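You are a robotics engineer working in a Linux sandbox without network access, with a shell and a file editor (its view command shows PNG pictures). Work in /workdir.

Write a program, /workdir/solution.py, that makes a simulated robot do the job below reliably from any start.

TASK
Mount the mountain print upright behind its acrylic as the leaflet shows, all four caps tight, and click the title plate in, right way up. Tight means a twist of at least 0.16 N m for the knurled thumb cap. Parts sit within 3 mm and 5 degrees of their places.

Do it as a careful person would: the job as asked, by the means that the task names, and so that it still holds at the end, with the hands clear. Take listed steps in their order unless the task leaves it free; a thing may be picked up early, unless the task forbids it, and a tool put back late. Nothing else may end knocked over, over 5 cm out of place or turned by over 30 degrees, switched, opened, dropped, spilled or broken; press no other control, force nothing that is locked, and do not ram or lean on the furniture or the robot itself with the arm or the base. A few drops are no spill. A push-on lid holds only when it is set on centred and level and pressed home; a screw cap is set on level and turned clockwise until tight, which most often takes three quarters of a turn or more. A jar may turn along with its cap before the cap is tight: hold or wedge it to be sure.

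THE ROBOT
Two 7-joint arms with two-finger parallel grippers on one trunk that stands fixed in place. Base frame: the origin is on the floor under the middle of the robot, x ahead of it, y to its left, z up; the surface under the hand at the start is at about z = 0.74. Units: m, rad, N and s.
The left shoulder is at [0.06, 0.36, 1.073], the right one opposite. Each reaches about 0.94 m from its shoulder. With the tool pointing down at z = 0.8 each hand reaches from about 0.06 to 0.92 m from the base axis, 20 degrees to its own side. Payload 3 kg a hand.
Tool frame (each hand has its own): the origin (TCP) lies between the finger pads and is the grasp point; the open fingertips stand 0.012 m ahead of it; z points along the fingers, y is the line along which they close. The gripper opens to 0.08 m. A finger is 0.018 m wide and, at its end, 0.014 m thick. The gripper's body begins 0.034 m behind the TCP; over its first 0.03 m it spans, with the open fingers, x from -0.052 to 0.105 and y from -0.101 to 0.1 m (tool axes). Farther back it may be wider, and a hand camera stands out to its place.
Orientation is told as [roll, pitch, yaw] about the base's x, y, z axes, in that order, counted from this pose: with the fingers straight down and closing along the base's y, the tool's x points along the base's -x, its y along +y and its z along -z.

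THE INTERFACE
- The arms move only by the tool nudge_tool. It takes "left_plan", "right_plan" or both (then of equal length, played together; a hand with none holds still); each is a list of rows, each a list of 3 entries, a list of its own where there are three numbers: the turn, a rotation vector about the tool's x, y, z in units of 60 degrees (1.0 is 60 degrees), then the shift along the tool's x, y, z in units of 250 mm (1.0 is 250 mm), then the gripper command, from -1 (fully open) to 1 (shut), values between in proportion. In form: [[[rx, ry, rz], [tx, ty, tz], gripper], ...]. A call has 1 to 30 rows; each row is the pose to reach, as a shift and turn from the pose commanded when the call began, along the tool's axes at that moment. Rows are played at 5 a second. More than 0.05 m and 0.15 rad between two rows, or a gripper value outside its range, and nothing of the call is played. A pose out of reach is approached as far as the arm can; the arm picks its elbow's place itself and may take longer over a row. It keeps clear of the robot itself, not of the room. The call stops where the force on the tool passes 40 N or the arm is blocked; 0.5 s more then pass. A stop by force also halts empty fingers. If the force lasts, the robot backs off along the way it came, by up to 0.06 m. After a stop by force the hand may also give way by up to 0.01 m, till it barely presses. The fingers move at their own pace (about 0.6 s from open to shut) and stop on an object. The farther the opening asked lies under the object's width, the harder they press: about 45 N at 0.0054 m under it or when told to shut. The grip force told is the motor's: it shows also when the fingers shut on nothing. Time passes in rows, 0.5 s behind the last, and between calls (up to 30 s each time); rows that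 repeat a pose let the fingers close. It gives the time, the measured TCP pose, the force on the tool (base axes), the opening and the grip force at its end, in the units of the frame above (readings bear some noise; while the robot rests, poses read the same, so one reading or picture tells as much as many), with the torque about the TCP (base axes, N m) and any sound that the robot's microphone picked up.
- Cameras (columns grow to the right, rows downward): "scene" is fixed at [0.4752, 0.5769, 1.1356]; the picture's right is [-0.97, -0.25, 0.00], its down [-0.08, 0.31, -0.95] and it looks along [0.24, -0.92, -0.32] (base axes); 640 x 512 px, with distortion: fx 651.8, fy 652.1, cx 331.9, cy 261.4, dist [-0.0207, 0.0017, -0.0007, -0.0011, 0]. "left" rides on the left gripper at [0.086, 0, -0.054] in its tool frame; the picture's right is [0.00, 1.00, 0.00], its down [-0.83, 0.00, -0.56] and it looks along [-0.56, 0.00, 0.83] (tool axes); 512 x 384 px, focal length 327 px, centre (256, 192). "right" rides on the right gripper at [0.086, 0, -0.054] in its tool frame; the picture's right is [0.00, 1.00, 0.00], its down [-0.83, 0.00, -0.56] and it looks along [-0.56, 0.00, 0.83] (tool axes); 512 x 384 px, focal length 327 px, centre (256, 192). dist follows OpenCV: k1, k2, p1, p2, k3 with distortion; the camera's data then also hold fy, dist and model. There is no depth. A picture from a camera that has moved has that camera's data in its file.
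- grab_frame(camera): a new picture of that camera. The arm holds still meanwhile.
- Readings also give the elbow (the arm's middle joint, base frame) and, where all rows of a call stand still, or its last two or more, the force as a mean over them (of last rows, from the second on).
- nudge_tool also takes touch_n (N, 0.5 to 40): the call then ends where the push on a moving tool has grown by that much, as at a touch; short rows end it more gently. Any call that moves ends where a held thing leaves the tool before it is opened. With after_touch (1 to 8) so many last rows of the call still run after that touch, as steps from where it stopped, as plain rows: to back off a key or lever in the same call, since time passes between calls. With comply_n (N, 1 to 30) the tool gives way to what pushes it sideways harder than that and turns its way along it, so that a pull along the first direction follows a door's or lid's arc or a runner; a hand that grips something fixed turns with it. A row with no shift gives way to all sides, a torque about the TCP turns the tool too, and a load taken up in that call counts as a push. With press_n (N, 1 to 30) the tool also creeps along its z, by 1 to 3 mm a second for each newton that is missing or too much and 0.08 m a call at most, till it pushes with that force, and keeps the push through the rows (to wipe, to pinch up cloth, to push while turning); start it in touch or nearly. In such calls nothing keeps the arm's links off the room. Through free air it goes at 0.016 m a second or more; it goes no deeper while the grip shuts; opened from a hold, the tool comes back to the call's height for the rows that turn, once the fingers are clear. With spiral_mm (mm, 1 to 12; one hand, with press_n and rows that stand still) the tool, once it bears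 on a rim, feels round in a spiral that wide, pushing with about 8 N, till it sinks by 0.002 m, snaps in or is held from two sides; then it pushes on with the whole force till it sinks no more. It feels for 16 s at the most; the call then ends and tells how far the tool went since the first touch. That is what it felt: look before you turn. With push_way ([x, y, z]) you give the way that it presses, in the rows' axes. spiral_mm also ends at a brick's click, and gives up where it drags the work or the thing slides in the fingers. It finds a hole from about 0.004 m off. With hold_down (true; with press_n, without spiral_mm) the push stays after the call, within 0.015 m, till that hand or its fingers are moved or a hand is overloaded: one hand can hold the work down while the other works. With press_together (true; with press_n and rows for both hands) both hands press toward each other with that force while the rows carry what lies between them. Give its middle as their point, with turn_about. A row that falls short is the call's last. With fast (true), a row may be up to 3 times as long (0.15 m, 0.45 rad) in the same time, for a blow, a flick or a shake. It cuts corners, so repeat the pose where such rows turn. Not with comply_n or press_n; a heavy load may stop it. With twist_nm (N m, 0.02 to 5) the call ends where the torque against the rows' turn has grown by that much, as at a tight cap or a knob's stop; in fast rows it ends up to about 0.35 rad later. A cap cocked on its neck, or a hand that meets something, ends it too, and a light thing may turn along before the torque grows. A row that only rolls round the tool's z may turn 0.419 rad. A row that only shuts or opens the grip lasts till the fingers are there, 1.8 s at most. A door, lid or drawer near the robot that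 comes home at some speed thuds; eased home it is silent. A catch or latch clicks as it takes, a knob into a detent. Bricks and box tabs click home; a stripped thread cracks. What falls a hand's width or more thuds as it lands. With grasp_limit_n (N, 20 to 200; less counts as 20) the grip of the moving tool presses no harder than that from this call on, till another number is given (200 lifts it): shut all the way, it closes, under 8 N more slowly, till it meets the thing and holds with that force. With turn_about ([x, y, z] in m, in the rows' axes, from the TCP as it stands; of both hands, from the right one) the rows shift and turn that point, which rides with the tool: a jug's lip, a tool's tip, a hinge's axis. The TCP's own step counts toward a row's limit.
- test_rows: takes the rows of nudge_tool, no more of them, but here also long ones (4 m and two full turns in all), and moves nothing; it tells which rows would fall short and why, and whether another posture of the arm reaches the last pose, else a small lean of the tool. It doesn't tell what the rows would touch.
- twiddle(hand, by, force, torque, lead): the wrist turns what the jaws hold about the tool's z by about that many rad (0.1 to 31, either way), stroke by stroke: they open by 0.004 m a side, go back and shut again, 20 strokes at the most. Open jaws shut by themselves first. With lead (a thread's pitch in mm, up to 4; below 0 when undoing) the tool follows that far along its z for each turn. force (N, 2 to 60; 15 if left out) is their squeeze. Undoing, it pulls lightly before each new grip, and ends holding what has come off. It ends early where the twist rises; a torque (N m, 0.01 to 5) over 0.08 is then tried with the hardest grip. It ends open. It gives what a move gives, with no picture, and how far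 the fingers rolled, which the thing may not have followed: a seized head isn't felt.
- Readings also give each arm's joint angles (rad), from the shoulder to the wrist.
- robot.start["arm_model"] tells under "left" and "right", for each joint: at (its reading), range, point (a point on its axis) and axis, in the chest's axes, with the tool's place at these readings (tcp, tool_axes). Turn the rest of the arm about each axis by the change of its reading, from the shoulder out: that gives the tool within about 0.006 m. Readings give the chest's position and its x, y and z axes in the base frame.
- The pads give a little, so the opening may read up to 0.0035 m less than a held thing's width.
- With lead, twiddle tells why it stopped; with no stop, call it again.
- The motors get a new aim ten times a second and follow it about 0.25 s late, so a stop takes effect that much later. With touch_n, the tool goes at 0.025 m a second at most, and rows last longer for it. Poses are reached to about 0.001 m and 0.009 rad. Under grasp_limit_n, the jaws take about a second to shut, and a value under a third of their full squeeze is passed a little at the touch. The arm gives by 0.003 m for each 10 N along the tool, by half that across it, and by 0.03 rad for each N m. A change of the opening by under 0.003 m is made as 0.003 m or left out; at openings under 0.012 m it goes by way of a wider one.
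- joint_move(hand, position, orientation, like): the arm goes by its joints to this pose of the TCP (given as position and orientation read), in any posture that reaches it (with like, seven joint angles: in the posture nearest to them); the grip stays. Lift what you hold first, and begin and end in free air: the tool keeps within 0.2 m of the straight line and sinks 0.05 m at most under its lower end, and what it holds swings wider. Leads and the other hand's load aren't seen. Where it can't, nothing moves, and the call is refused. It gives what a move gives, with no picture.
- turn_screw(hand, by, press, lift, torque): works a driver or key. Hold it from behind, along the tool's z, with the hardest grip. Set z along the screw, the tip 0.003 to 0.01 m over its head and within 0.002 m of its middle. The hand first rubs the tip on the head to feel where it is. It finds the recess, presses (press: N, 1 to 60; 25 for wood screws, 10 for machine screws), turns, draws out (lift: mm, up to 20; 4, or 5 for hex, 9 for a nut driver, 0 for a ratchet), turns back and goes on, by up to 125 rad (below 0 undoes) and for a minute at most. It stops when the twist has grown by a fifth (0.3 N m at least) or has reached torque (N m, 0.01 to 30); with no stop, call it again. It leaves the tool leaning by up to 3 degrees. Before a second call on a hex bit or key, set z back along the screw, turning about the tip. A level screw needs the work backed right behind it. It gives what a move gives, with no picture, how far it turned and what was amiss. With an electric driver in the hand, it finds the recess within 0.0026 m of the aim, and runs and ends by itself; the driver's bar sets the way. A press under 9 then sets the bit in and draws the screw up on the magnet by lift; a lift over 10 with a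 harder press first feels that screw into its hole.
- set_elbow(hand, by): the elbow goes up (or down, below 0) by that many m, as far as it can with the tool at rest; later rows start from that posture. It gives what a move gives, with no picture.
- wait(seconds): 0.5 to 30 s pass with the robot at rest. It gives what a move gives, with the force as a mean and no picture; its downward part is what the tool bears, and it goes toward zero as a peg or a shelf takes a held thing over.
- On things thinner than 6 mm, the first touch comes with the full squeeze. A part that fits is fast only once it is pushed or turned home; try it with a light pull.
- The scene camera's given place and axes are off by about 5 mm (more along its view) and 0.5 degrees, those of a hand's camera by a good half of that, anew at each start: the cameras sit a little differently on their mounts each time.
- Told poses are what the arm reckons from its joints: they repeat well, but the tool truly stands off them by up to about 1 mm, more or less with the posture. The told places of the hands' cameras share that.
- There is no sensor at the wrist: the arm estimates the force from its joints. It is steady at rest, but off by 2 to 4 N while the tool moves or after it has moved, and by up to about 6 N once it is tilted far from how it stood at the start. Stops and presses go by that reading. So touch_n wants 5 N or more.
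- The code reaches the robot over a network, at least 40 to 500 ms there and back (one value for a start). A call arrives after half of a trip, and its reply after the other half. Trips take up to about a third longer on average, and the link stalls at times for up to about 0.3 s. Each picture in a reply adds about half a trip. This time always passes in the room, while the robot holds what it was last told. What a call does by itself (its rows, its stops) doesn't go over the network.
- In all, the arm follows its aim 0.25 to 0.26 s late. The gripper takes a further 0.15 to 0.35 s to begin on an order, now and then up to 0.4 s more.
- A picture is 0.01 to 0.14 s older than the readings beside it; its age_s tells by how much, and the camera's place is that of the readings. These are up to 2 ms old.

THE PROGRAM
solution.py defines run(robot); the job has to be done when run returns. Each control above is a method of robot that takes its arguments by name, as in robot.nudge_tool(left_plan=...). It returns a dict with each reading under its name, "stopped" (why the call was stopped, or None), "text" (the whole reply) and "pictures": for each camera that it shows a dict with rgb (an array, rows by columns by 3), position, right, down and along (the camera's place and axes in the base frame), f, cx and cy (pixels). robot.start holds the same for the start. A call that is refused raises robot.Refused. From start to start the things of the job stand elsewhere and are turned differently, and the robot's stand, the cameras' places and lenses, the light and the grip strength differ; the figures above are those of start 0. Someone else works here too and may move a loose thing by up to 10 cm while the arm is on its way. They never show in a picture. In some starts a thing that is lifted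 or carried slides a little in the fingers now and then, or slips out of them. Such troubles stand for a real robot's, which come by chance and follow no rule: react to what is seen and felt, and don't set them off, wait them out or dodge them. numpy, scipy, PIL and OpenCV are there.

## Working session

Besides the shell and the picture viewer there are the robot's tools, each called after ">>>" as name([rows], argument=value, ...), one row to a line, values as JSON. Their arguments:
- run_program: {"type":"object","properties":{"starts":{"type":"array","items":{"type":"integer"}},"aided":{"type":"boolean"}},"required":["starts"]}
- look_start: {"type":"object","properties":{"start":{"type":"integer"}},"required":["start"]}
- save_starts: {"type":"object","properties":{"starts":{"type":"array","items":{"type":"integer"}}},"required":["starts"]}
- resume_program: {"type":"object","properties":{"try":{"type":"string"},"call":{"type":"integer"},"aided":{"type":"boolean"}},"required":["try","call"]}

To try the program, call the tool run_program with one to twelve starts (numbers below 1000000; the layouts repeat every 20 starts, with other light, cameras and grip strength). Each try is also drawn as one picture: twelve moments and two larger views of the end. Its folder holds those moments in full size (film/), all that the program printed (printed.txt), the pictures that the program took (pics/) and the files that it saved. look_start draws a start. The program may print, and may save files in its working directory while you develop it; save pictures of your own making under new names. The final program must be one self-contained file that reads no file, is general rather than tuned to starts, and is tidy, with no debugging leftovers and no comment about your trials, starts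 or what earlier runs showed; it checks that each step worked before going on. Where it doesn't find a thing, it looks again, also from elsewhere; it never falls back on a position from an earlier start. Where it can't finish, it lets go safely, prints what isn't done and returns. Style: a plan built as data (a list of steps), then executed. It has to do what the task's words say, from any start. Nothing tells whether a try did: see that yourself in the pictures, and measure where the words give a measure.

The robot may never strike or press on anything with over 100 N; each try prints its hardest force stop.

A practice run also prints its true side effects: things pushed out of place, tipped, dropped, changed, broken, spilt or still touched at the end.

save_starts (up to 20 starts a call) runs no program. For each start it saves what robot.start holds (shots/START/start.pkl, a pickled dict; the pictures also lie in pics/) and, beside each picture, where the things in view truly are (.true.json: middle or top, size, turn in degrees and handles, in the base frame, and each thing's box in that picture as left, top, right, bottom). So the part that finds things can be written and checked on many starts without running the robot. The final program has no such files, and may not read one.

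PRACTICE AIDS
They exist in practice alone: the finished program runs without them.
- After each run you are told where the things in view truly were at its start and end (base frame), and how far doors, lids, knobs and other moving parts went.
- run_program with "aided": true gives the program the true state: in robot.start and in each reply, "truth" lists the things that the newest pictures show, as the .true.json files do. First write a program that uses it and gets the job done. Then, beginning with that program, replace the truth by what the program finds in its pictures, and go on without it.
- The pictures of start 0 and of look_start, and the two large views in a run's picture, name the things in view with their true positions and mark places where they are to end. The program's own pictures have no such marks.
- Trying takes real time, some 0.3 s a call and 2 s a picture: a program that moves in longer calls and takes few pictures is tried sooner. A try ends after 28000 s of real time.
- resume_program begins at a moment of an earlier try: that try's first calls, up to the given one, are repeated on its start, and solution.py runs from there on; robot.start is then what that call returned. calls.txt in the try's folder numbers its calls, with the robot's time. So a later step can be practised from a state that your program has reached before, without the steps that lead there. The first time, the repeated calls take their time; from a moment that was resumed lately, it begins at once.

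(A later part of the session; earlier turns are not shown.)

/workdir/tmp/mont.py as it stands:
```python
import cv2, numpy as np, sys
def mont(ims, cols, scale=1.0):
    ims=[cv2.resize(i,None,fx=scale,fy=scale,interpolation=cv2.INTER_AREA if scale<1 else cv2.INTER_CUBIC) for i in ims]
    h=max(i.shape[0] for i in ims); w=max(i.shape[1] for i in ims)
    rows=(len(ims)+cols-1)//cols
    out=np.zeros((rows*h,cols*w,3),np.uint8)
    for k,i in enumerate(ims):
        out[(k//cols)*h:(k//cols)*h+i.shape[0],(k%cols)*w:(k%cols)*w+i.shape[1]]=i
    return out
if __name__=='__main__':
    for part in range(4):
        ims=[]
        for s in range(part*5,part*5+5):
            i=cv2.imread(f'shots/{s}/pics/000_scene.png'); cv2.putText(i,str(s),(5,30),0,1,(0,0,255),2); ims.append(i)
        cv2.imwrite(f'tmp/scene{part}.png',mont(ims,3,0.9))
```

```bash
cd /workdir && cat src/h_hands.py src/i_barrels.py
```

```text
# ---------------------------------------------------------------------------
# Getting about, looking and choosing poses
# ---------------------------------------------------------------------------
FARTHEST_PANEL = (0.78, -0.32, WORK_HEIGHT)
RACK_CORNER = (-0.635, -0.218, 0.0)
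TRAVEL_HEIGHT = 0.12
WANTED_ROOM = 0.005
TOUCH = 7
OVERVIEWS = ((0.58, -0.36), (0.58, -0.10), (0.55, -0.60), (0.40, -0.36), (0.50, 0.12), (0.38, -0.08))
CALIBRATION_VIEWS = ((0, 10, 0.29), (-70, 0, 0.23), (0, 0, 0.20), (80, 0, 0.23), (160, 25, 0.28))
SURVEY = ((-0.15, -0.33), (0.03, -0.30), (-0.15, -0.10), (-0.15, 0.13), (0.05, 0.16), (0.05, 0.37), (-0.13, 0.39))
WIDER_SURVEY = ((-0.25, 0.42), (-0.25, 0.15), (-0.25, -0.12), (-0.25, -0.38), (-0.05, -0.47), (0.09, -0.17),
                (0.0, 0.0), (0.12, 0.25), (0.02, 0.50))
WATCH_POSTS = ((0.08, 0.27, 0.16), (0.0, 0.27, 0.23), (0.02, 0.19, 0.28))
PARKING = pose((0.30, 0.20, 1.10), hand_axes(20))


class Hands:
    """The two arms at the bench. The right one works; the left one lends its camera."""

    def __init__(self, robot):
        self.robot = robot
        self.arm, self.helper = Arm(robot, "right"), Arm(robot, "left")
        self.bench, self.watch_posts = None, []

    @property
    def panel(self):
        return self.bench.panel if self.bench else pose(FARTHEST_PANEL)

    @property
    def rack(self):
        """The near corner of the shelf rack that stands beside the right elbow."""
        return apply(self.panel, RACK_CORNER)

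    def raised(self, tool):
        return shifted(tool, UP * max(0.0, self.panel[2, 3] + TRAVEL_HEIGHT - tool[2, 3]))

    def travel(self, target, opening=None, step=0.03):
        """Go up, across and down to a pose."""
        arm = self.arm
        if np.linalg.norm((target - arm.tool)[:2, 3]) > 0.012 or np.linalg.norm((target - arm.tool)[:3, :3]) > 0.15:
            if distance(arm.tool, self.raised(arm.tool)) > 0.005:
                arm.go(self.raised(arm.tool), step=step)
            arm.swing_to(self.raised(target), self.rack)
        arm.go(target, opening=opening, step=step)

    def strain(self, tool):
        """A price for poses near the end of the arm's reach or the wrist's range, and for turning the hand."""
        wound = self.arm.winding(tool)[1]
        return (max(0.0, self.arm.stretch(tool) - 0.69) / 0.015 + max(0.0, abs(wound) - 115) / 30
                + abs(wound - self.arm.winding(self.arm.tool)[1]) / 360)

    def choose(self, options, opening, but=None, least_room=0.0003):
        """The best of (price, pose) options that the arm reaches from above with room for the hand, or None."""
        priced = [(price + self.strain(tool), tool) for price, tool in options if self.arm.within_range(tool)]
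        ranked = []
        for price, tool in sorted(priced, key=lambda option: option[0]):
            if len(ranked) >= 6 and price > ranked[5][0]:
                break
            room = self.bench.clearance(tool, opening, but)
            if room > least_room:
                ranked.append((price + 4 * max(0.0, 1 - room / WANTED_ROOM), tool))
                ranked.sort(key=lambda option: option[0])
        for _, tool in ranked[:6]:
            if self.arm.reaches(self.raised(tool), tool, self.rack):
                return tool
        return None

    def look_at(self, point, span, but=None, yaw=0, opening=FULL_OPENING):
        """A picture of a point from the steepest side on which nothing hides it."""
        options = []
        for turned in range(-90, 181, 30):
            for lean in (0, 12, 24):
                tool = looking_at(point, hand_axes(turned, lean), span)
                eye = apply(tool, CAMERA_IN_TOOL[:3, 3])
                rim = point + ring(np.zeros(3), 0.011, ANY_COLOUR, 6)[:, :3]
                hidden = np.mean([self.bench.hidden(place, eye, but) for place in rim]) if self.arm.within_range(tool) else 1
                options.append((abs(wrapped(turned - yaw)) / 90 + abs(lean - 12) / 24 + 6 * hidden, tool))
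        tool = self.choose(options, opening, least_room=0.012)
        if tool is None:
            return None
        self.travel(tool, opening)
        return self.arm.look()

    def survey_view(self, x, y):
        tool = looking_at(self.bench.point(x, y, MAT), hand_axes(0, 8), 0.29)
        for _ in range(20):
            if self.arm.stretch(tool) > WRIST_REACH - 0.02:
                tool = shifted(tool, 0.01 * unit(self.arm.shoulder - tool[:3, 3]) * [1, 1, 0])
        self.travel(tool, FULL_OPENING, step=0.04)
        return self.arm.look()

    def panel_view(self, yaw, lean, span):
        self.travel(looking_at(self.bench.point(-0.03, 0), hand_axes(yaw, lean), span), FULL_OPENING)
        return self.arm.look()

    def find_bench(self):
        """Find the panel, and learn from several sides where it is and how the camera sits."""
        self.helper.swing_to(PARKING, self.rack)
        for x, y in OVERVIEWS:
            self.travel(pose((x, y, WORK_HEIGHT + 0.36), hand_axes(0, 12)), FULL_OPENING)
            found = find_panel(self.arm.look())
            if found:
                break
        else:
            raise Trouble("the panel was not found")
        self.bench, views = Bench(*found), []
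        for view in CALIBRATION_VIEWS:
            views.append(self.panel_view(*view))
            self.bench.panel, shares = calibrate(views, self.bench.panel, [0.008] * 3 + [0, 0, 0.03])
        if np.median(shares) < 0.6:
            raise Trouble("the panel was not seen clearly enough to work on")
        rise = self.feel_height(self.bench.frame(-0.03, 0)) - self.bench.panel[2, 3]
        debug('rise', rise*1000)
        if abs(rise) > 0.008:
            raise Trouble("the panel is not where it was seen")
        self.arm.mount.error[:3, 3] -= rise * CAMERA_IN_TOOL[2, :3]
        self.bench.panel, _ = calibrate(views, shifted(self.bench.panel, UP * rise), [0.004, 0.004, 0, 0, 0, 0.02])

    def watch(self):
        """Pictures of the panel from the left, by the helper's camera."""
        helper, views = self.helper, []
        for place in self.watch_posts:
            helper.swing_to(place, self.rack)
            helper.settle(place, 0.001)
            views.append(helper.look())
        return views

    def brief_helper(self):
        """Learn how the helper's camera sits, at the places from which it will watch the sheets."""
        target = self.bench.point(*SHEET_SEAT, STUD_HEIGHT)
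        for post in WATCH_POSTS:
            eye = self.bench.point(*post)
            while self.helper.stretch(camera_pose(eye, target)) > WRIST_REACH - 0.02:
                eye += 0.005 * unit(self.helper.shoulder - eye)
            self.watch_posts.append(camera_pose(eye, target))
        self.survey_view(*SURVEY[1])
        _, shares = calibrate(self.watch(), self.bench.panel, [0] * 6)
        debug('helper', np.array(shares), self.helper.mount.error[:3, 3] * 1000)
        self.helper.swing_to(PARKING, self.rack)
        if np.median(shares) < 0.5:
            raise Trouble("the left camera does not see the panel clearly")

    def refresh_panel(self):
        """Measure the panel again; it has a little play on the board."""
        views = [self.panel_view(*view) for view in (CALIBRATION_VIEWS[0], CALIBRATION_VIEWS[-1])]
        panel, share = fit(views, self.bench.panel, [0.003, 0.003, 0, 0, 0, 0.02], covered_panel_outline, (10, 6, 3, 2, 2))
        debug('refresh', (panel - self.bench.panel)[:2, 3] * 1000, heading(panel) - heading(self.bench.panel), share)
        if share < 0.5:
            raise Trouble("the panel is no longer where it was")
        self.bench.panel = panel

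    def feel_height(self, place, above=0.012):
        """The height of the surface at a place, felt with the shut fingers."""
        tips = pose(place[:3, 3] + UP * FINGER_TIP, hand_axes(heading(place)))
        self.travel(shifted(tips, UP * above), SHUT)
        if not self.arm.move(shifted(tips, -UP * 0.012), step=0.002, touch_n=TOUCH):
            raise Trouble("the fingers met nothing where a surface should be")
        height = self.arm.tool[2, 3] - FINGER_TIP
        debug('feel', height, self.arm.force)
        self.arm.move(shifted(tips, UP * above))
        return height

    def take_stock(self):
        """Note where the sheets and the small parts lie."""
        views = [self.survey_view(x, y) for x, y in SURVEY]
        for side in (1, -1):
            guess = self.bench.frame(RESTS[0], side * RESTS[1], REST_TOP + SHEET_THICK)
            view = min(views, key=lambda seen: np.linalg.norm(seen.project(guess[:3, 3]) - seen.centre))
            frame = find_sheet([view], guess)
            frame = guess if frame is None else frame
            self.bench.loose.append(Part("print" if picture_colours(view, frame)[0] > 0.12 else "acrylic", frame))
        for view in views:
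            observe(self.bench, view)

    def locate(self, kind, near):
        """A loose part of this kind, freshly seen from close by."""
        places = iter(SURVEY + WIDER_SURVEY)
        for _ in range(40):
            part = self.bench.nearest(kind, near)
            if part is None:
                place = next(places, None)
                if place is None:
                    break
                observe(self.bench, self.survey_view(*place))
                continue
            for yaw in (0, 90):
                view = self.look_at(part.point + UP * 0.008, 0.19, part, yaw)
                if view is not None:
                    observe(self.bench, view)
                    seen = self.bench.nearest(kind, part.point, 0.03)
                    if seen is not None and seen is not part:
                        return seen
            if part in self.bench.loose:
                self.bench.loose.remove(part)
        raise Trouble(f"no loose {kind} was found")


# ---------------------------------------------------------------------------
# Barrels and caps
# ---------------------------------------------------------------------------
ATTEMPTS = 7
HOVER = 0.035


def upright_grasps(part, leans):
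    """Ways to take a standing barrel or cap by its wall."""
    length = Part.SIZES[part.kind][1]
    options = []
    for yaw in range(-180, 180, 15):
        for lean in leans:
            tips = FINGER_TIP * math.cos(rad(lean)) + 0.009 * abs(math.sin(rad(lean)))
            height = max(length - 0.003, tips + 0.003) - length / 2
            for aside in (0, -0.003, 0.003) if part.kind == "barrel" else (0,):
                back = (height - length / 4) * math.tan(rad(lean))
                place = part.point + UP * height + about_z(yaw) @ [aside + back, 0, 0]
                options.append((abs(lean) / 15 + abs(aside) / 0.004, pose(place, hand_axes(yaw, lean))))
    return options


def lying_grasps(part):
    """Ways to take a lying barrel across its wall; those that allow standing it up come first."""
    pad = np.array([(x, 0, z) for x in np.linspace(-0.009, 0.009, 19) for z in np.linspace(-0.006, FINGER_TIP, 19)])
    options = []
    for yaw in math.degrees(math.atan2(part.frame[1, 2], part.frame[0, 2])) + np.array([0, 180]):
        for lean in (-24, -20, -10, 0, 10, 20, 30, 40, 45):
            axes = hand_axes(yaw, lean)
            points = pad @ axes.T
            touching = points[np.abs(points[:, 2] - points[:, 2].min() - (BARREL_RADIUS - 0.0025)) < 0.001]
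            price = 0 if lean < -15 else 0.5 if lean > 35 else 5 + abs(lean) / 30
            options.append((price, pose(part.point - touching.mean(axis=0), axes)))
    return options


def take(hands, part, options):
    """Grasp a loose part and lift it. Gives its frame in the tool's, or None if that failed."""
    arm, bench = hands.arm, hands.bench
    width = 2 * Part.SIZES[part.kind][0]
    for spare in (0.016, 0.008):
        grasp = hands.choose(options, width + spare, part)
        if grasp is not None:
            break
    else:
        raise Trouble(f"there is no room to grasp a {part.kind}")
    hover = shifted(grasp, UP * HOVER)
    hands.travel(hover, width + spare)
    arm.settle(hover, 0.001)
    frame = sight(arm.look(), part)
    if frame is None:
        return None
    grasp = shifted(grasp, frame[:3, 3] - part.point)
    part.frame = frame
    if arm.move(grasp, step=0.006, touch_n=TOUCH + 3):
        arm.move(hover, step=0.01)
        return None
    arm.settle(grasp)
    arm.grip(SHUT, grasp_limit_n=200)
    held = inverse(arm.tool) @ frame
    held[1, 3] = 0
    if not holds(arm, width):
        let_go(arm, width + spare)
        return None
    bench.loose.remove(part)
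    if part.upright: in_hand(arm, arm.look(), held, part.kind)
    arm.move(shifted(hover, way_out(bench, part)), step=0.008)
    return held if holds(arm, width) else None


def holds(arm, width):
    return -0.0045 < arm.opening - width < 0.002


def let_go(arm, opening, rise=HOVER):
    arm.grip(opening)
    arm.move(shifted(arm.tool, UP * rise), step=0.012)


def way_out(bench, part):
    """A small step away from whatever stands right beside a part."""
    steps = [np.zeros(3)] + list(ring(np.zeros(3), 0.006, ANY_COLOUR, 8)[:, :3])
    blocks = bench.obstacles(part)
    top = part.point + UP * BARREL_HEIGHT / 2
    return max(steps, key=lambda step: min([0.016] + [block.gaps(top + step) for block in blocks]))


def sight(view, part):
    """Where a part is, by a picture from just above it, or None if it has gone."""
    if part.upright:
        frame, share = fit([view], part.frame, LEVEL_SHIFT, TOP_OUTLINES[part.kind], (8, 4, 3, 2))
        return frame if share > 0.55 else None
    frame, share = fit([view], part.frame, [0, 0.001, 0.001, 0.01, 0, 0], barrel_outline, (4, 3, 2), 1.2)
    return frame if share > 0.3 else None


def placings(target, held):
    """Poses that bring a held round part to the target frame, turned any way about the vertical."""
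    return [(0.0, shifted(pose(axes=about_z(yaw)) @ pose(axes=target[:3, :3]) @ inverse(held), target[:3, 3]))
            for yaw in range(-180, 180, 15)]


def put_down(hands, held, tilts):
    """Set a held barrel on a free spot, with its axis at the first tilt that the hand has room for."""
    arm, bench = hands.arm, hands.bench
    spots = [bench.point(x, y, MAT) for x in np.arange(-0.16, -0.05, 0.02) for y in np.arange(-0.16, 0.41, 0.03)]
    room = [min([0.05] + [block.beside(spot) for block in bench.obstacles() + bench.floors()[:1]]) for spot in spots]
    prices = [np.linalg.norm(spot - bench.point(-0.1, 0.2)) / 0.2 - 60 * free for spot, free in zip(spots, room)]
    axis = held[:3, 2] * (1 if held[2, 2] < 0 else -1)
    held = pose(held[:3, 3], np.c_[np.cross([0, 1, 0], axis), [0, 1, 0], axis])
    options = []
    for index in np.argsort(prices)[:8]:
        for rank, tilt in enumerate(tilts):
            for side in (-1, 1):
                rise = BARREL_HEIGHT / 2 * math.cos(rad(tilt)) + BARREL_RADIUS * math.sin(rad(tilt)) + 0.001
                target = pose(spots[index] + UP * rise, about_y(side * tilt))
                options += [(prices[index] - min(prices) + rank + lean_price(tool), tool) for _, tool in placings(target, held)[::2]]
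    tool = hands.choose(options, 2 * BARREL_RADIUS + 0.012, least_room=0.002)
    if tool is None:
        raise Trouble("there is no room to put a barrel down")
    hands.travel(shifted(tool, UP * 0.02), step=0.02)
    arm.move(tool, step=0.005, touch_n=TOUCH)
    let_go(arm, 2 * BARREL_RADIUS + 0.012)
    bench.loose.append(Part("barrel", pose((tool @ held)[:3, 3])))


def lean_price(tool):
    """Steep hands are the easiest on the wrist, and forward ones bring it near its straight pose."""
    return angle_between(tool[:3, 2], -UP) / 40 + 2 * max(0.0, tool[0, 2])


def barrel_seen_on(hands, stud):
    """Whether a barrel sits on this stud, down on the panel."""
    seat = hands.bench.frame(*stud, BARREL_HEIGHT / 2)
    for yaw in (0, 70):
        view = hands.look_at(seat[:3, 3], 0.17, yaw=yaw)
        if view is not None:
            frame, share = fit([view], seat, [0.001, 0.001, 0.001, 0, 0, 0], seated_barrel_outline, (5, 3, 2))
            debug('   seen', (frame-seat)[:3,3]*1000, share)
            if share > 0.55 and distance(frame, seat) < 0.004:
                return True
    return False


def in_hand(arm, view, held, kind):
    """How a barrel or cap now sits between the pads."""
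    expected = view.tool @ held
    along_pads = pose(expected[:3, 3], view.tool[:3, :3])
    to_camera, offset = inverse(view.camera), inverse(along_pads) @ expected
    outline_of = barrel_outline if kind == "barrel" else cap_outline
    values, shares = solve([view], lambda change, _: to_camera @ varied(along_pads, change) @ offset,
                           [0.001, 0.0005, 0.002, 0, 0.05, 0], outline_of, (12, 8, 5, 3, 2, 2))
    debug('   in hand', values[:3]*1000, math.degrees(values[4]), shares[0])
    return inverse(view.tool) @ varied(along_pads, values) @ offset


def onto_stud(hands, stud, held, length, depth):
    """Lower a held barrel or cap onto a stud until it is depth down on it. Tells whether it got there."""
    arm, bench = hands.arm, hands.bench
    width = arm.opening
    on_tip = bench.frame(*stud, STUD_HEIGHT + length / 2)
    seated = hands.choose(placings(shifted(on_tip, -UP * depth), held), width + 0.012, least_room=-0.004)
    if seated is None:
        raise Trouble("a stud is out of reach")
    above = shifted(seated, UP * (depth + 0.013))
    hands.travel(above, step=0.02)
    arm.settle(above)
    if not holds(arm, width + 0.001):
        return False
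    view = arm.look()
    now = in_hand(arm, view, held, "barrel")
    foot, share = fit([view], bench.frame(*stud), LEVEL_SHIFT, stud_outline, (10, 6, 3, 2, 2))
    shift = foot[:3, 3] - bench.point(*stud)
    debug('   stud', (view.tool[:3,:3].T@shift)*1000, share)
    seated = shifted(seated, shift)
    arm.move(shifted(seated, UP * (depth + 0.003)))
    arm.settle(shifted(seated, UP * (depth + 0.003)), 0.0002)
    stopped = arm.move(seated, step=0.003, touch_n=2 * TOUCH)
    debug('   down', bool(stopped), arm.tool[:3,:3].T@(arm.tool-seated)[:3,3]*1000, arm.tool[:3,:3].T@arm.force, arm.opening)
    if arm.tool[2, 3] - seated[2, 3] > 0.004:
        arm.play([arm.aim] * 3, press_n=8, spiral_mm=2, push_way=(arm.tool[:3, :3].T @ -UP).tolist())
        debug('   spiral', arm.tool[:3,:3].T@(arm.tool-seated)[:3,3]*1000)
        arm.move(shifted(arm.tool, UP * (seated[2, 3] - arm.tool[2, 3])), step=0.003, touch_n=2 * TOUCH)
    return arm.tool[2, 3] - seated[2, 3] < 0.004


def mount_barrel(hands, stud):
    bench = hands.bench
    for _ in range(ATTEMPTS):
        part = hands.locate("barrel", bench.point(*stud))
        debug('barrel', apply(inverse(bench.panel), part.point), part.upright)
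        held = take(hands, part, upright_grasps(part, (0, -10, 10, -20, 20, 30, 40)) if part.upright else lying_grasps(part))
        if held is None: debug('   NOT HELD', hands.arm.opening)
        if held is None:
            continue
        if not part.upright:
            put_down(hands, held, (0, 12, 24) if abs(held[2, 2]) > 0.3 else (90,))
            continue
        if onto_stud(hands, stud, held, BARREL_HEIGHT, STUD_HEIGHT - 0.001):
            let_go(hands.arm, 2 * BARREL_RADIUS + 0.012)
        elif holds(hands.arm, 2 * BARREL_RADIUS):
            put_down(hands, held, (0,))
            continue
        if barrel_seen_on(hands, stud):
            bench.mounted.append(Part("barrel", bench.frame(*stud, BARREL_HEIGHT / 2)))
            return
    raise Trouble("a barrel did not go onto its stud")
```

```bash
cd /workdir && cat src/j_sheets.py dev/dbg.py dev/r2.py dev/c1.py tmp/d.py tmp/v.py tmp/lay.py tmp/ed.py
```

```text
# ---------------------------------------------------------------------------
# The print and the acrylic. The hand's body is too wide to come in level, so
# the pads take the near edge at a slant and roll flat as the edge rises.
# ---------------------------------------------------------------------------
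BITE = 0.013
RAISED_TILT, CARRY_TILT, THREADING_TILT, PARTING_TILT = 36, 25, 20, 35
HOLE_X = STUDS[0][0] - SHEET_SEAT[0]


def wedge_opening(wedge, skew):
    """The opening at which pads that stand at a wedge angle to a sheet both touch it."""
    depth = BITE * math.cos(rad(skew)) + 0.0085 * abs(math.sin(rad(skew)))
    return (SHEET_THICK + depth * math.sin(rad(wedge))) / math.cos(rad(wedge))


def pinch(sheet, wedge, skew, opening=None):
    """The tool pose that has a sheet's near edge on the lower pad, at a wedge angle and turned by skew."""
    opening = wedge_opening(wedge, skew) if opening is None else opening
    pads = about_y(wedge)
    axes = pads @ about_z(skew) @ about_y(-90) @ about_z(-math.copysign(90, skew)) @ FINGERS_DOWN
    edge = np.array([-SHEET_HALF[0], 0, -SHEET_THICK])
    return sheet @ pose(edge + pads[:, 2] * opening / 2 + axes[:, 2] * (BITE - FINGER_TIP), axes)


def tipped(sheet, hinge, degrees):
    """A sheet with its near edge raised about a line across it."""
    return sheet @ pose(hinge, about_y(degrees)) @ pose(-np.asarray(hinge))


def take_sheet(hands, part, skew):
    arm, bench = hands.arm, hands.bench
    sheet = part.frame
    for wedge in range(62, 73, 2):
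        grasp, opening = pinch(sheet, wedge, skew), wedge_opening(wedge, skew) + 0.010
        before = shifted(grasp, -0.025 * sheet[:3, 0])
        if min(bench.clearance(tool, opening, part) for tool in arm.line(before, grasp, 0.008)) > -0.0035:
            break
    hands.travel(shifted(before, UP * 0.03), opening)
    arm.move(before, step=0.01)
    arm.settle(before)
    stopped = arm.move(grasp, step=0.005, touch_n=TOUCH + 3)
    arm.grip(SHUT, grasp_limit_n=20)
    debug('shut', wedge, stopped, arm.opening, opening - 0.01)
    rests_end = bench.point(RESTS[0] + REST_HALF, apply(inverse(bench.panel), part.point)[1])
    hinge = (apply(inverse(sheet), rests_end)[0], 0, -SHEET_THICK)
    wedges = [wedge]
    while wedges[-1] > 0:
        closing = wedge_opening(wedges[-1], skew) - wedge_opening(wedges[-1] - 1, skew)
        wedges.append(max(0.0, wedges[-1] - 0.0006 / closing))
    stopped = arm.play([pinch(tipped(sheet, hinge, RAISED_TILT * (1 - left / wedge)), left, skew) for left in wedges])
    arm.grip(SHUT, grasp_limit_n=200)
    debug('raised', stopped, arm.opening, arm.force)
    bench.loose.remove(part)
    return inverse(pinch(np.eye(4), 0, skew))


def over_far_studs(bench, height, tilt):
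    """A tilted sheet whose far holes are on the axes of their studs, at a height over the panel."""
    return tipped(bench.frame(*SHEET_SEAT, height + SHEET_THICK / 2), (HOLE_X, 0, -SHEET_THICK / 2), tilt)


def sheet_in_hand(hands, held):
    """How the sheet that hovers over the studs sits in the hand, as the helper sees it, or None."""
    views = hands.watch()
    frame, _ = sweep(views, hands.arm.tool @ held, sheet_outline, 0.015, 0.001, np.arange(-9, 9.1, 0.75))
    frame, share = fit(views, frame, [0.002, 0.002, 0.001, 0.01, 0.01, 0.02], sheet_outline, (4, 3, 2, 2), 1.2)
    d = inverse(hands.arm.tool @ held) @ frame
    debug('in hand', d[:3, 3] * 1000, np.degrees(turn_vector(d[:3, :3])), share)
    return inverse(hands.arm.tool) @ frame if share > 0.5 else None


def lay_sheet(hands, held, floor, skew, error=(0, 0)):
    """Set the far holes just short of their studs, then let the near edge sink on the lower finger as the hand opens.

    The sheet glides forward a little as it comes free, till the studs catch in the holes.
    """
    arm, bench = hands.arm, hands.bench
    correction = inverse(pinch(np.eye(4), 0, skew) @ held)
    span = HOLE_X + SHEET_HALF[0]
    stages = np.linspace(0, 1, 17)
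    edges = STUD_HEIGHT + np.interp(stages, (0, 1), (span * math.sin(rad(CARRY_TILT)), 0.012))
    openings = np.interp(stages, (0, 0.75), (SHEET_THICK, FULL_OPENING))
    slopes = np.interp(stages, (0.75, 1), (CARRY_TILT, PARTING_TILT))
    shorts = np.interp(stages, (0, 0.75), (0.004, 0))
    poses = []
    for edge, opening, slope, short in zip(edges, openings, slopes, shorts):
        height = np.clip(edge - span * math.sin(rad(THREADING_TILT)), floor + SHEET_THICK / 2, STUD_HEIGHT)
        tilt = math.degrees(math.asin((edge - height) / span))
        sheet = shifted(over_far_studs(bench, height, tilt), -short * bench.panel[:3, 0] + [*error, 0])
        poses.append(pinch(sheet @ correction, slope - tilt, skew, opening))
    debug('rooms', np.array([bench.clearance(p, w) for p, w in zip(poses, openings)][::4]))
    arm.move(shifted(poses[0], UP * 0.006), step=0.005, twist=0.03)
    arm.settle(shifted(poses[0], UP * 0.006), 0.0002)
    arm.play([shifted(poses[0], UP * 0.003), poses[0]])
    spy(hands, 'on tips')
    arm.play(poses[2:], openings[2:])
    spy(hands, 'low')
    back = shifted(arm.tool, -0.025 * bench.panel[:3, 0])
    arm.move(back, step=0.002)
    arm.move(shifted(back, UP * 0.05), step=0.01)
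    spy(hands, 'back')


def square_up(hands, beyond):
    """Nudge a sheet that lies on the stud tips into line, edge by edge, with the sides of the open fingers."""
    arm, bench = hands.arm, hands.bench
    for bearing in (0, 90, 180, 270):
        outward = bench.panel[:3, :3] @ about_z(bearing)[:, 0]
        edge = bench.point(*SHEET_SEAT, STUD_HEIGHT + SHEET_THICK) + outward * (SHEET_HALF[bearing % 180 // 90] - beyond)
        options = []
        for side in (1, -1):
            for lean in (0, 8, 16, 22):
                axes = hand_axes(heading(bench.panel) + bearing + 90 * (1 - side), -side * lean)
                options.append((lean / 15, pose(edge - axes @ [side * 0.009, 0, 0.005] + outward * 0.022, axes)))
        start = hands.choose(options, FULL_OPENING)
        if start is None:
            debug('no push', bearing)
            continue
        hands.travel(shifted(start, UP * 0.02), FULL_OPENING)
        if not arm.move(start, step=0.005, touch_n=TOUCH):
            arm.settle(start)
            arm.move(shifted(start, -0.022 * outward), step=0.0015, touch_n=TOUCH)
            spy(hands, bearing)
        arm.move(shifted(start, -0.015 * outward), shifted(start, UP * 0.03), step=0.01)


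def sheet_is_down(hands, floor):
    """Whether the sheet's middle is felt where it would be if it lay on its seat."""
    middle = hands.bench.frame(*SHEET_SEAT, floor + SHEET_THICK)
    return abs(hands.feel_height(middle, 0.028) - middle[2, 3]) < 0.0018


def mount_sheet(hands, kind, floor, skew, error=(0, 0)):
    arm, bench = hands.arm, hands.bench
    hands.refresh_panel()
    part = bench.nearest(kind, bench.point(0, 0))
    x, y, _ = apply(inverse(bench.panel), part.point)
    part.frame = find_sheet([hands.survey_view(x, y)], part.frame)
    held = take_sheet(hands, part, skew)
    hover = over_far_studs(bench, STUD_HEIGHT + 0.016, CARRY_TILT) @ inverse(held)
    arm.go(shifted(arm.tool, UP * 0.03), shifted(hover, bench.panel[:3, 1] * y + UP * 0.008), step=0.01, twist=0.05)
    arm.go(shifted(hover, UP * 0.008), hover, step=0.02)
    held = sheet_in_hand(hands, held)
    spy(hands, 'hover')
    lay_sheet(hands, held, floor, skew, error)
    hands.helper.swing_to(PARKING, hands.rack)
    for beyond in (0, 0.001, None):
        if sheet_is_down(hands, floor):
            break
        if beyond is None:
            raise Trouble(f"the {kind} does not go down over the studs")
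        square_up(hands, beyond)
    bench.mounted.append(Part(kind, bench.frame(*SHEET_SEAT, floor + SHEET_THICK)))


np.set_printoptions(precision=3,suppress=True,linewidth=200)
def debug(*a): print(*[np.round(x,4) if isinstance(x,(float,np.floating)) else x for x in a])
def truth(robot,name,cam='scene'):
    t=robot.grab_frame(camera=cam).get('truth',[])
    return [(x['centre'],x['yaw'],x['tilt']) for x in t if x['name'].startswith(name)]
SPY={'name':'mount','cam':'left'}
def spy(h,tag):
    debug('  spy',tag,truth(h.robot,SPY['name'],SPY['cam']),h.arm.force,h.arm.opening)
def watch(h):
    """log stops and the least elbow room"""
    h.least=[1,None]
    for arm in (h.arm,h.helper):
        def read(r,arm=arm,orig=arm.read):
            st=orig(r)
            if st and 'as much as was asked' not in st: debug('STOP',arm.side,st[:110],arm.tool[:3,3])
            if arm is h.arm and h.bench:
                room=arm.linkage.elbow_room(arm.joints,h.rack)
                if room<h.least[0]: h.least=[round(room,3),arm.tool[:3,3].round(3)]
            h.time=r.get('time')
            return st
        arm.read=read
def again(f,*a):
    for _ in range(3):
        try: return f(*a)
        except Mishap as m: debug('MISHAP',m)
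def run(robot):
    h=Hands(robot); watch(h); SPY['cam']='scene'
    try:
        h.find_bench(); h.brief_helper(); h.take_stock()
        for stud in STUDS: again(mount_barrel,h,stud)
        debug('time',h.time)
        mount_sheet(h,'print',.020,-25); SPY['name']='acry'
        mount_sheet(h,'acrylic',.023,25)
    except Trouble as t: print("TROUBLE",t)
    debug('time',h.time,'least elbow room',h.least)
def quick(robot):
    h=Hands(robot); watch(h)
    h.travel(pose((0.58,-0.36,WORK_HEIGHT+0.36),hand_axes(0,12)),FULL_OPENING)
    b=h.bench=Bench(pose((0.675,-0.326,0.767)),30)
    views=[h.panel_view(*v) for v in CALIBRATION_VIEWS]
    b.panel,sh=calibrate(views,b.panel,[.004,.004,0,0,0,.02],covered_panel_outline)
    debug(b.panel[:3,3],np.array(sh))
    b.mounted=[Part('acrylic',b.frame(*SHEET_SEAT,0.026))]
    return h
def run(robot):
    h=quick(robot); b=h.bench; arm=h.arm
    for k,stud in enumerate(STUDS):
        part=h.locate('cap',b.point(*stud))
        held=take(h,part,upright_grasps(part,(0,)))
        debug('held',held[:3,3],arm.opening)
        seat=b.frame(*stud,0.026+CAP_HEIGHT/2)
        tool=h.choose(placings(seat,held),0.04,least_room=-0.004)
        h.travel(shifted(tool,UP*0.02),step=0.02); arm.settle(shifted(tool,UP*0.02))
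        in_hand(arm,arm.look(),held,'cap')
        arm.move(shifted(tool,UP*0.011)); arm.settle(shifted(tool,UP*0.011),0.0002)
        st=arm.move(shifted(tool,[0.0,0.0015*(k==3),0]),step=0.002,touch_n=TOUCH)
        debug('down',bool(st),(arm.tool-tool)[:3,3]*1000,arm.force)
        for _ in range(3):
            r=robot.twiddle(hand='right',by=31,force=(15,30,15,15)[k],torque=(0.25,0.25,0.2,0.3)[k],lead=1.0); arm.read(r)
            debug('twiddle',(arm.tool-tool)[:3,3]*1000,arm.opening,arm.force,arm.moment,r['time'],r['stopped'],[ (k_,r[k_]) for k_ in r if not k_.startswith(('left','right','chest','text','pict','truth','time','stopped'))])
            if k==0: print(r['text'][:600])
            if r['stopped'] : break
        arm.asked=arm.opening
        arm.move(shifted(arm.tool,UP*0.04),step=0.01)
        b.mounted.append(Part('cap',seat))
        h.look_at(seat[:3,3],0.17)
import sys,glob,json,os,numpy as np,cv2,types
from mont import mont
np.set_printoptions(precision=4,suppress=True,linewidth=200)
def build(parts=None):
    fs=sorted(glob.glob('/workdir/src/*.py'))
    src=''.join(open(f).read() for f in fs)
    open('/workdir/tmp/built.py','w').write(src)
    m=types.ModuleType('S'); exec(compile(src,'/workdir/tmp/built.py','exec'),m.__dict__); return m
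S=build()
def pic(f):
    j=json.load(open(f[:-4]+'.json')); j['rgb']=cv2.imread(f)[:,:,::-1].copy(); return j
def pics(run,start,cam='right'):
    fs=sorted(glob.glob(f'/workdir/runs/{run:03d}_start{start}/pics/*_{cam}.png'),key=lambda f:int(os.path.basename(f).split('_')[0]))
    return [pic(f) for f in fs]
def things(s):
    seen={}
    for c in ['scene','left','right']:
        for t in json.load(open(f'/workdir/shots/{s%20}/pics/000_{c}.true.json'))['things']: seen[(t['name'],tuple(t['centre']))]=t
    return list(seen.values())
def origin(s):
    ac=[t for t in things(s) if t['name'].startswith('acry')][0]['centre']
    return np.array([ac[0]-0.05,ac[1]+0.29,0])
def draw(v,items,sc=2,box=None):
    im=cv2.resize(np.clip(v.rgb[:,:,::-1],0,255).astype(np.uint8),None,fx=sc,fy=sc,interpolation=cv2.INTER_CUBIC)
    allp=[]
    for frame,fn in items:
        ol=fn(S.apply(S.inverse(frame),v.camera[:3,3])); px=v.project(S.apply(frame,ol[:,:3])); allp.append(px)
        for p,ok in zip(px,v.shows(px)):
            if ok: cv2.circle(im,tuple(np.rint((p+0.5)*sc-0.5).astype(int)),1,(0,0,255),-1)
    if box:
        c=np.clip(np.vstack(allp).mean(0),box,[512-box,384-box]).astype(int)
        im=im[(c[1]-box)*sc:(c[1]+box)*sc,(c[0]-box)*sc:(c[0]+box)*sc]
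    return im
def calibrated(run,s,sl=slice(8,None)):
    m=S.Mount(); V=[S.View(p,m,0.08) for p in pics(run,s)]
    C=V[sl]
    if s==0: C=C[:-1]
    P=S.pose(origin(s)+[0.02,0,0.766])
    told=[S.inverse(v.told) for v in C]
    x,q=S.solve(C,lambda x,i:S.inverse(S.varied(np.eye(4),x[:6]))@told[i]@S.varied(P,x[6:]),[.004]*3+[.008]*3+[.01]*3+[0,0,.03],S.panel_outline,(14,8,4,3,2,2))
    m.error=S.varied(np.eye(4),x[:6])
    return V,S.varied(P,x[6:]),q
def runviews(run,s,cam='right',m=None):
    m=m or S.Mount(); P=pics(run,s,cam); return [S.View(p,m,0.08) for p in P]
def names(run,start,cam='right'):
    return [int(os.path.basename(f).split('_')[0]) for f in sorted(glob.glob(f'/workdir/runs/{run:03d}_start{start}/pics/*_{cam}.png'),key=lambda f:int(os.path.basename(f).split('_')[0]))]
def recal(run,s):
    V=runviews(run,s); k=0 if names(run,s)[0] else 1
    P,hue=S.find_panel(V[k])
    for n in range(1,6): P,q=S.calibrate(V[k+1:k+1+n],P,[.008]*3+[0,0,.03])
    return V,P,q
import cv2,sys,glob,os
from mont import mont
# usage: v.py run cols scale rot cam [ids or a:b index slice]  env CROP=x0,y0,x1,y1
rs=sys.argv[1].split("_"); run=glob.glob(f"/workdir/runs/{int(rs[0]):03d}_"+("start"+rs[1] if len(rs)>1 else "*"))[0]; cols=int(sys.argv[2]); sc=float(sys.argv[3]); ro=int(sys.argv[4]); cam=sys.argv[5]
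fs=sorted(glob.glob(f'{run}/pics/*_{cam}.png' if cam!='any' else f'{run}/pics/*.png'),key=lambda f:int(os.path.basename(f).split('_')[0]))
sel=[]
for a in sys.argv[6:]:
    if ':' in a:
        x=[int(v) if v else None for v in a.split(':')]; sel+=fs[slice(*x)]
    else: sel+=[f for f in fs if int(os.path.basename(f).split('_')[0])==int(a)]
ims=[]
for f in sel:
    i=cv2.imread(f)
    if ro and 'scene' not in f: i=cv2.rotate(i,cv2.ROTATE_180)
    if os.environ.get('CROP'):
        x0,y0,x1,y1=map(int,os.environ['CROP'].split(',')); i=i[y0:y1,x0:x1].copy()
    cv2.putText(i,os.path.basename(f)[:-4],(3,12),0,0.4,(0,0,255),1); ims.append(i)
cv2.imwrite('/workdir/tmp/a.png',mont(ims,cols,sc))
import json,pickle,numpy as np,cv2
from mont import mont
ims=[]
for s in range(20):
    seen={}
    for c in ['scene','left','right']:
        for t in json.load(open(f'shots/{s}/pics/000_{c}.true.json'))['things']:
            seen[(t['name'],tuple(t['centre']))]=t
    d=pickle.load(open(f'shots/{s}/start.pkl','rb'))
    pr=[t for t in seen.values() if t['name'].startswith('mount')][0]
    ac=[t for t in seen.values() if t['name'].startswith('acry')][0]
    o=np.array([ac['centre'][0]-0.05,ac['centre'][1]+0.29,0])
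    f=lambda t: '(%.3f %.3f %.3f y%d t%d)'%(*(np.array(t['centre'])-o),t['yaw'],t['tilt'])
    print(s,'o',o[:2].round(3),'print',f(pr),'acr',f(ac))
    print('    B',' '.join(f(t) for t in seen.values() if t['name'].startswith('spacer')))
    print('    C',' '.join(f(t) for t in seen.values() if t['name'].startswith('knur')))
    print('    T',' '.join(f(t) for t in seen.values() if t['name'].startswith('title')),[ (t['name'],f(t),t['size']) for t in seen.values() if t['name'].startswith('stud')][:1] if s in(2,) else '')
def sub(f,a,b):
    p='/workdir/src/'+f; s=open(p).read(); assert s.count(a)>=1,(f,a); open(p,'w').write(s.replace(a,b))
def between(f,a,b,new):
    p='/workdir/src/'+f; s=open(p).read(); i=s.index(a); j=s.index(b,i+1) if b else len(s); open(p,'w').write(s[:i]+new+s[j:])
```

View /workdir/start0/pics/000_scene.png

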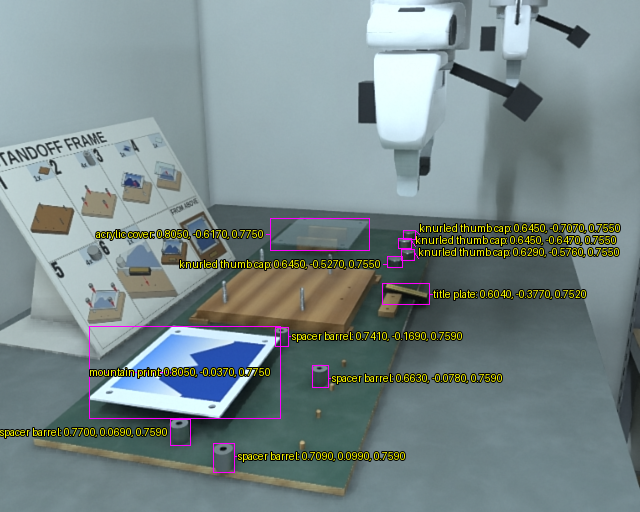

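```bash
cd /workdir && ls runs runs/022_start7 runs/022_start7/film && cd tmp && python lay.py 2>/dev/null | head -0; cd .. && PYTHONPATH=$PYTHONPATH:tmp python tmp/lay.py | cut -c1-230
```

```text
runs:
002_start2
003_start2
004_start2
005_start2
006_start2
007_start7
008_start7
009_start7
010_start0
010_start10
010_start13
010_start16
010_start17
010_start18
010_start4
010_start8
011_start0
012_start2
013_start15
013_start2
013_start7
014_start2
015_start2
016_start2
017_start2
018_start2
019_start0
019_start33
019_start5
020_start0
020_start2
021_start7
022_start7

runs/022_start7:
calls.txt
film
film.png
pics
printed.txt
solution.py

runs/022_start7/film:
00_0s.png
01_37s.png
02_83s.png
03_116s.png
04_165s.png
05_230s.png
06_288s.png
07_398s.png
08_553s.png
09_787s.png
10_1008s.png
11_1181s.png
0 o [ 0.755 -0.327] print (0.050 0.290 0.775 y-90 t0) acr (0.050 -0.290 0.775 y-90 t0)
    B (-0.014 0.158 0.759 y-26 t0) (-0.092 0.249 0.759 y93 t0) (-0.046 0.426 0.759 y-94 t0) (0.015 0.396 0.759 y142 t0)
    C (-0.110 -0.200 0.755 y-90 t0) (-0.126 -0.249 0.755 y91 t0) (-0.110 -0.320 0.755 y-90 t0) (-0.110 -0.380 0.755 y-90 t0)
    T (-0.151 -0.050 0.752 y1 t10) 
1 o [ 0.705 -0.327] print (0.050 0.290 0.775 y-90 t0) acr (0.050 -0.290 0.775 y-90 t0)
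    B (-0.045 0.333 0.759 y166 t0) (-0.030 0.147 0.759 y75 t0) (-0.051 0.204 0.759 y-143 t0) (0.065 0.186 0.759 y-4 t0)
    C (-0.110 -0.200 0.755 y-90 t0) (-0.091 -0.263 0.755 y-152 t0) (-0.110 -0.320 0.755 y-90 t0) (-0.110 -0.380 0.755 y-90 t0)
    T (-0.120 -0.099 0.757 y87 t0) 
2 o [ 0.705 -0.327] print (0.050 0.290 0.775 y-90 t0) acr (0.050 -0.290 0.775 y-90 t0)
    B (-0.144 0.365 0.759 y176 t0) (0.024 0.161 0.759 y126 t0) (-0.176 0.184 0.750 y-172 t0) (-0.039 0.414 0.759 y-52 t0)
    C (-0.092 -0.195 0.755 y129 t0) (-0.110 -0.260 0.755 y-90 t0) (-0.110 -0.320 0.755 y-90 t0) (-0.110 -0.380 0.755 y-90 t0)
    T (-0.135 0.000 0.759 y-90 t0) [('studded oak panel', '(0.020 0.000 0.775 y-90 t0)', [0.23, 0.22, 0.052])]
3 o [ 0.655 -0.327] print (0.050 0.290 0.775 y-90 t0) acr (0.050 -0.290 0.775 y-90 t0)
    B (-0.050 0.181 0.759 y-11 t0) (0.144 0.279 0.759 y-57 t0) (-0.136 0.111 0.759 y47 t0) (0.059 0.397 0.759 y41 t0)
    C (-0.101 -0.201 0.755 y0 t0) (-0.110 -0.260 0.755 y-90 t0) (-0.110 -0.320 0.755 y-90 t0) (-0.110 -0.380 0.755 y-90 t0)
    T (-0.131 -0.127 0.757 y66 t0) 
4 o [ 0.705 -0.327] print (0.050 0.290 0.775 y-90 t0) acr (0.050 -0.290 0.775 y-90 t0)
    B (-0.003 0.184 0.759 y127 t0) (-0.040 0.363 0.759 y-95 t0) (-0.140 0.454 0.748 y0 t90) (-0.074 0.325 0.759 y-145 t0)
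    C (-0.128 -0.199 0.755 y152 t0) (-0.110 -0.260 0.755 y-90 t0) (-0.110 -0.320 0.755 y-90 t0) (-0.110 -0.380 0.755 y-90 t0)
    T (-0.135 0.000 0.759 y-90 t0) 
5 o [ 0.655 -0.377] print (0.050 0.290 0.775 y-90 t0) acr (0.050 -0.290 0.775 y-90 t0)
    B (-0.094 0.160 0.759 y-163 t0) (-0.138 0.331 0.759 y-180 t0) (-0.002 0.444 0.750 y-143 t0) (-0.188 0.348 0.748 y-97 t90)
    C (-0.110 -0.200 0.755 y-90 t0) (-0.110 -0.260 0.755 y-90 t0) (-0.101 -0.306 0.755 y-42 t0) (-0.110 -0.380 0.755 y-90 t0)
    T (-0.135 0.000 0.759 y-90 t0) 
6 o [ 0.655 -0.377] print (0.050 0.290 0.775 y-90 t0) acr (0.050 -0.290 0.775 y-90 t0)
    B (-0.037 0.352 0.759 y-23 t0) (0.055 0.403 0.759 y15 t0) (-0.083 0.264 0.759 y109 t0) (-0.126 0.077 0.759 y59 t0)
    C (-0.110 -0.200 0.755 y-90 t0) (-0.122 -0.272 0.755 y-14 t0) (-0.110 -0.320 0.755 y-90 t0) (-0.110 -0.380 0.755 y-90 t0)
    T (-0.135 0.000 0.759 y-90 t0) 
7 o [ 0.655 -0.327] print (0.050 0.290 0.775 y-90 t0) acr (0.050 -0.290 0.775 y-90 t0)
    B (0.001 0.148 0.759 y-76 t0) (-0.163 0.228 0.759 y5 t0) (-0.117 0.134 0.759 y-39 t0) (-0.137 0.411 0.759 y-45 t0)
    C (-0.110 -0.200 0.755 y-90 t0) (-0.118 -0.273 0.755 y-179 t0) (-0.110 -0.320 0.755 y-90 t0) (-0.110 -0.380 0.755 y-90 t0)
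    T (-0.135 0.000 0.759 y-90 t0) 
8 o [ 0.655 -0.427] print (0.050 0.290 0.775 y-90 t0) acr (0.050 -0.290 0.775 y-90 t0)
    B (-0.190 0.248 0.748 y-81 t90) (-0.052 0.164 0.759 y32 t0) (-0.179 0.434 0.750 y-135 t0) (-0.066 0.255 0.759 y-125 t0)
    C (-0.110 -0.200 0.755 y-90 t0) (-0.107 -0.241 0.755 y99 t0) (-0.110 -0.320 0.755 y-90 t0) (-0.124 -0.377 0.755 y-79 t0)
    T (-0.135 0.000 0.759 y-90 t0) 
9 o [ 0.655 -0.377] print (0.050 0.290 0.775 y-90 t0) acr (0.050 -0.290 0.775 y-90 t0)
    B (-0.014 0.166 0.759 y136 t0) (-0.175 0.235 0.750 y85 t0) (-0.011 0.413 0.759 y-146 t0) (-0.038 0.328 0.759 y69 t0)
    C (-0.125 -0.205 0.755 y-22 t0) (-0.110 -0.260 0.755 y-90 t0) (-0.124 -0.308 0.755 y85 t0) (-0.113 -0.368 0.755 y173 t0)
    T (-0.147 -0.026 0.759 y129 t7) 
10 o [ 0.655 -0.377] print (0.050 0.290 0.775 y-90 t0) acr (0.050 -0.290 0.775 y-90 t0)
    B (-0.159 0.369 0.759 y82 t0) (-0.037 0.138 0.759 y105 t0) (-0.041 0.453 0.748 y8 t90) (-0.163 -0.094 0.759 y41 t0)
    C (-0.110 -0.200 0.755 y-90 t0) (-0.110 -0.260 0.755 y-90 t0) (-0.122 -0.312 0.755 y0 t0) (-0.110 -0.380 0.755 y-90 t0)
    T (-0.112 0.010 0.756 y88 t35) 
11 o [ 0.655 -0.377] print (0.050 0.290 0.775 y-90 t0) acr (0.050 -0.290 0.775 y-90 t0)
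    B (-0.152 0.380 0.759 y4 t0) (-0.037 0.312 0.759 y157 t0) (0.001 0.166 0.759 y-46 t0) (-0.182 0.124 0.748 y-89 t90)
    C (-0.110 -0.200 0.755 y-90 t0) (-0.120 -0.270 0.755 y-53 t0) (-0.110 -0.320 0.755 y-90 t0) (-0.110 -0.380 0.755 y-90 t0)
    T (-0.135 0.000 0.759 y-90 t0) 
12 o [ 0.755 -0.327] print (0.050 0.290 0.775 y-90 t0) acr (0.050 -0.290 0.775 y-90 t0)
    B (-0.042 0.332 0.759 y-63 t0) (-0.072 0.146 0.759 y97 t0) (-0.003 0.446 0.748 y-177 t90) (-0.121 0.392 0.759 y-162 t0)
    C (-0.116 -0.186 0.755 y161 t0) (-0.110 -0.260 0.755 y-90 t0) (-0.116 -0.306 0.755 y-60 t0) (-0.110 -0.380 0.755 y-90 t0)
    T (-0.135 0.000 0.759 y-90 t0) 
13 o [ 0.655 -0.327] print (0.050 0.290 0.775 y-90 t0) acr (0.050 -0.290 0.775 y-90 t0)
    B (-0.164 0.149 0.759 y-109 t0) (-0.047 0.184 0.759 y175 t0) (-0.057 0.141 0.759 y54 t0) (0.052 0.147 0.759 y-5 t0)
    C (-0.116 -0.184 0.755 y11 t0) (-0.110 -0.260 0.755 y-90 t0) (-0.129 -0.329 0.755 y-41 t0) (-0.110 -0.380 0.755 y-90 t0)
    T (-0.143 -0.098 0.757 y-151 t0) 
14 o [ 0.655 -0.327] print (0.050 0.290 0.775 y-90 t0) acr (0.050 -0.290 0.775 y-90 t0)
    B (-0.164 0.394 0.759 y166 t0) (-0.097 0.179 0.759 y138 t0) (0.147 0.272 0.759 y166 t0) (-0.054 0.246 0.759 y35 t0)
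    C (-0.128 -0.182 0.755 y-69 t0) (-0.110 -0.260 0.755 y-90 t0) (-0.110 -0.320 0.755 y-90 t0) (-0.110 -0.380 0.755 y-90 t0)
    T (-0.135 0.000 0.759 y-90 t0) 
15 o [ 0.655 -0.377] print (0.050 0.290 0.775 y-90 t0) acr (0.050 -0.290 0.775 y-90 t0)
    B (-0.105 0.300 0.759 y80 t0) (0.029 0.157 0.759 y34 t0) (-0.075 0.340 0.759 y39 t0) (-0.119 0.099 0.759 y-122 t0)
    C (-0.110 -0.200 0.755 y-90 t0) (-0.110 -0.260 0.755 y-90 t0) (-0.110 -0.320 0.755 y-90 t0) (-0.112 -0.368 0.755 y22 t0)
    T (-0.135 0.000 0.759 y-90 t0) 
16 o [ 0.705 -0.327] print (0.050 0.290 0.775 y-90 t0) acr (0.050 -0.290 0.775 y-90 t0)
    B (-0.058 0.223 0.759 y43 t0) (-0.165 0.443 0.750 y-129 t0) (-0.067 0.442 0.750 y-52 t0) (0.148 0.264 0.759 y-149 t0)
    C (-0.110 -0.200 0.755 y-90 t0) (-0.110 -0.260 0.755 y-90 t0) (-0.128 -0.331 0.755 y-102 t0) (-0.110 -0.380 0.755 y-90 t0)
    T (-0.148 -0.069 0.753 y-149 t10) 
17 o [ 0.705 -0.327] print (0.050 0.290 0.775 y-90 t0) acr (0.050 -0.290 0.775 y-90 t0)
    B (-0.085 0.446 0.748 y-1 t90) (-0.057 0.395 0.759 y166 t0) (0.124 0.140 0.759 y-3 t0) (-0.139 0.363 0.759 y57 t0)
    C (-0.110 -0.200 0.755 y-90 t0) (-0.125 -0.247 0.755 y-138 t0) (-0.110 -0.320 0.755 y-90 t0) (-0.110 -0.380 0.755 y-90 t0)
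    T (-0.151 -0.074 0.757 y89 t0) 
18 o [ 0.705 -0.327] print (0.050 0.290 0.775 y-90 t0) acr (0.050 -0.290 0.775 y-90 t0)
    B (0.145 0.281 0.759 y-153 t0) (-0.179 0.231 0.750 y-97 t0) (-0.162 0.380 0.759 y-131 t0) (0.120 0.171 0.759 y-141 t0)
    C (-0.110 -0.200 0.755 y-90 t0) (-0.110 -0.260 0.755 y-90 t0) (-0.110 -0.320 0.755 y-90 t0) (-0.110 -0.380 0.755 y-90 t0)
    T (-0.146 -0.059 0.753 y-177 t9) 
19 o [ 0.755 -0.327] print (0.050 0.290 0.775 y-90 t0) acr (0.050 -0.290 0.775 y-90 t0)
    B (0.000 0.414 0.759 y-158 t0) (-0.131 0.346 0.759 y88 t0) (-0.127 0.394 0.759 y-124 t0) (0.003 0.177 0.759 y-52 t0)
    C (-0.110 -0.200 0.755 y-90 t0) (-0.110 -0.260 0.755 y-90 t0) (-0.110 -0.320 0.755 y-90 t0) (-0.110 -0.380 0.755 y-90 t0)
    T (-0.135 0.000 0.759 y-90 t0) 
```

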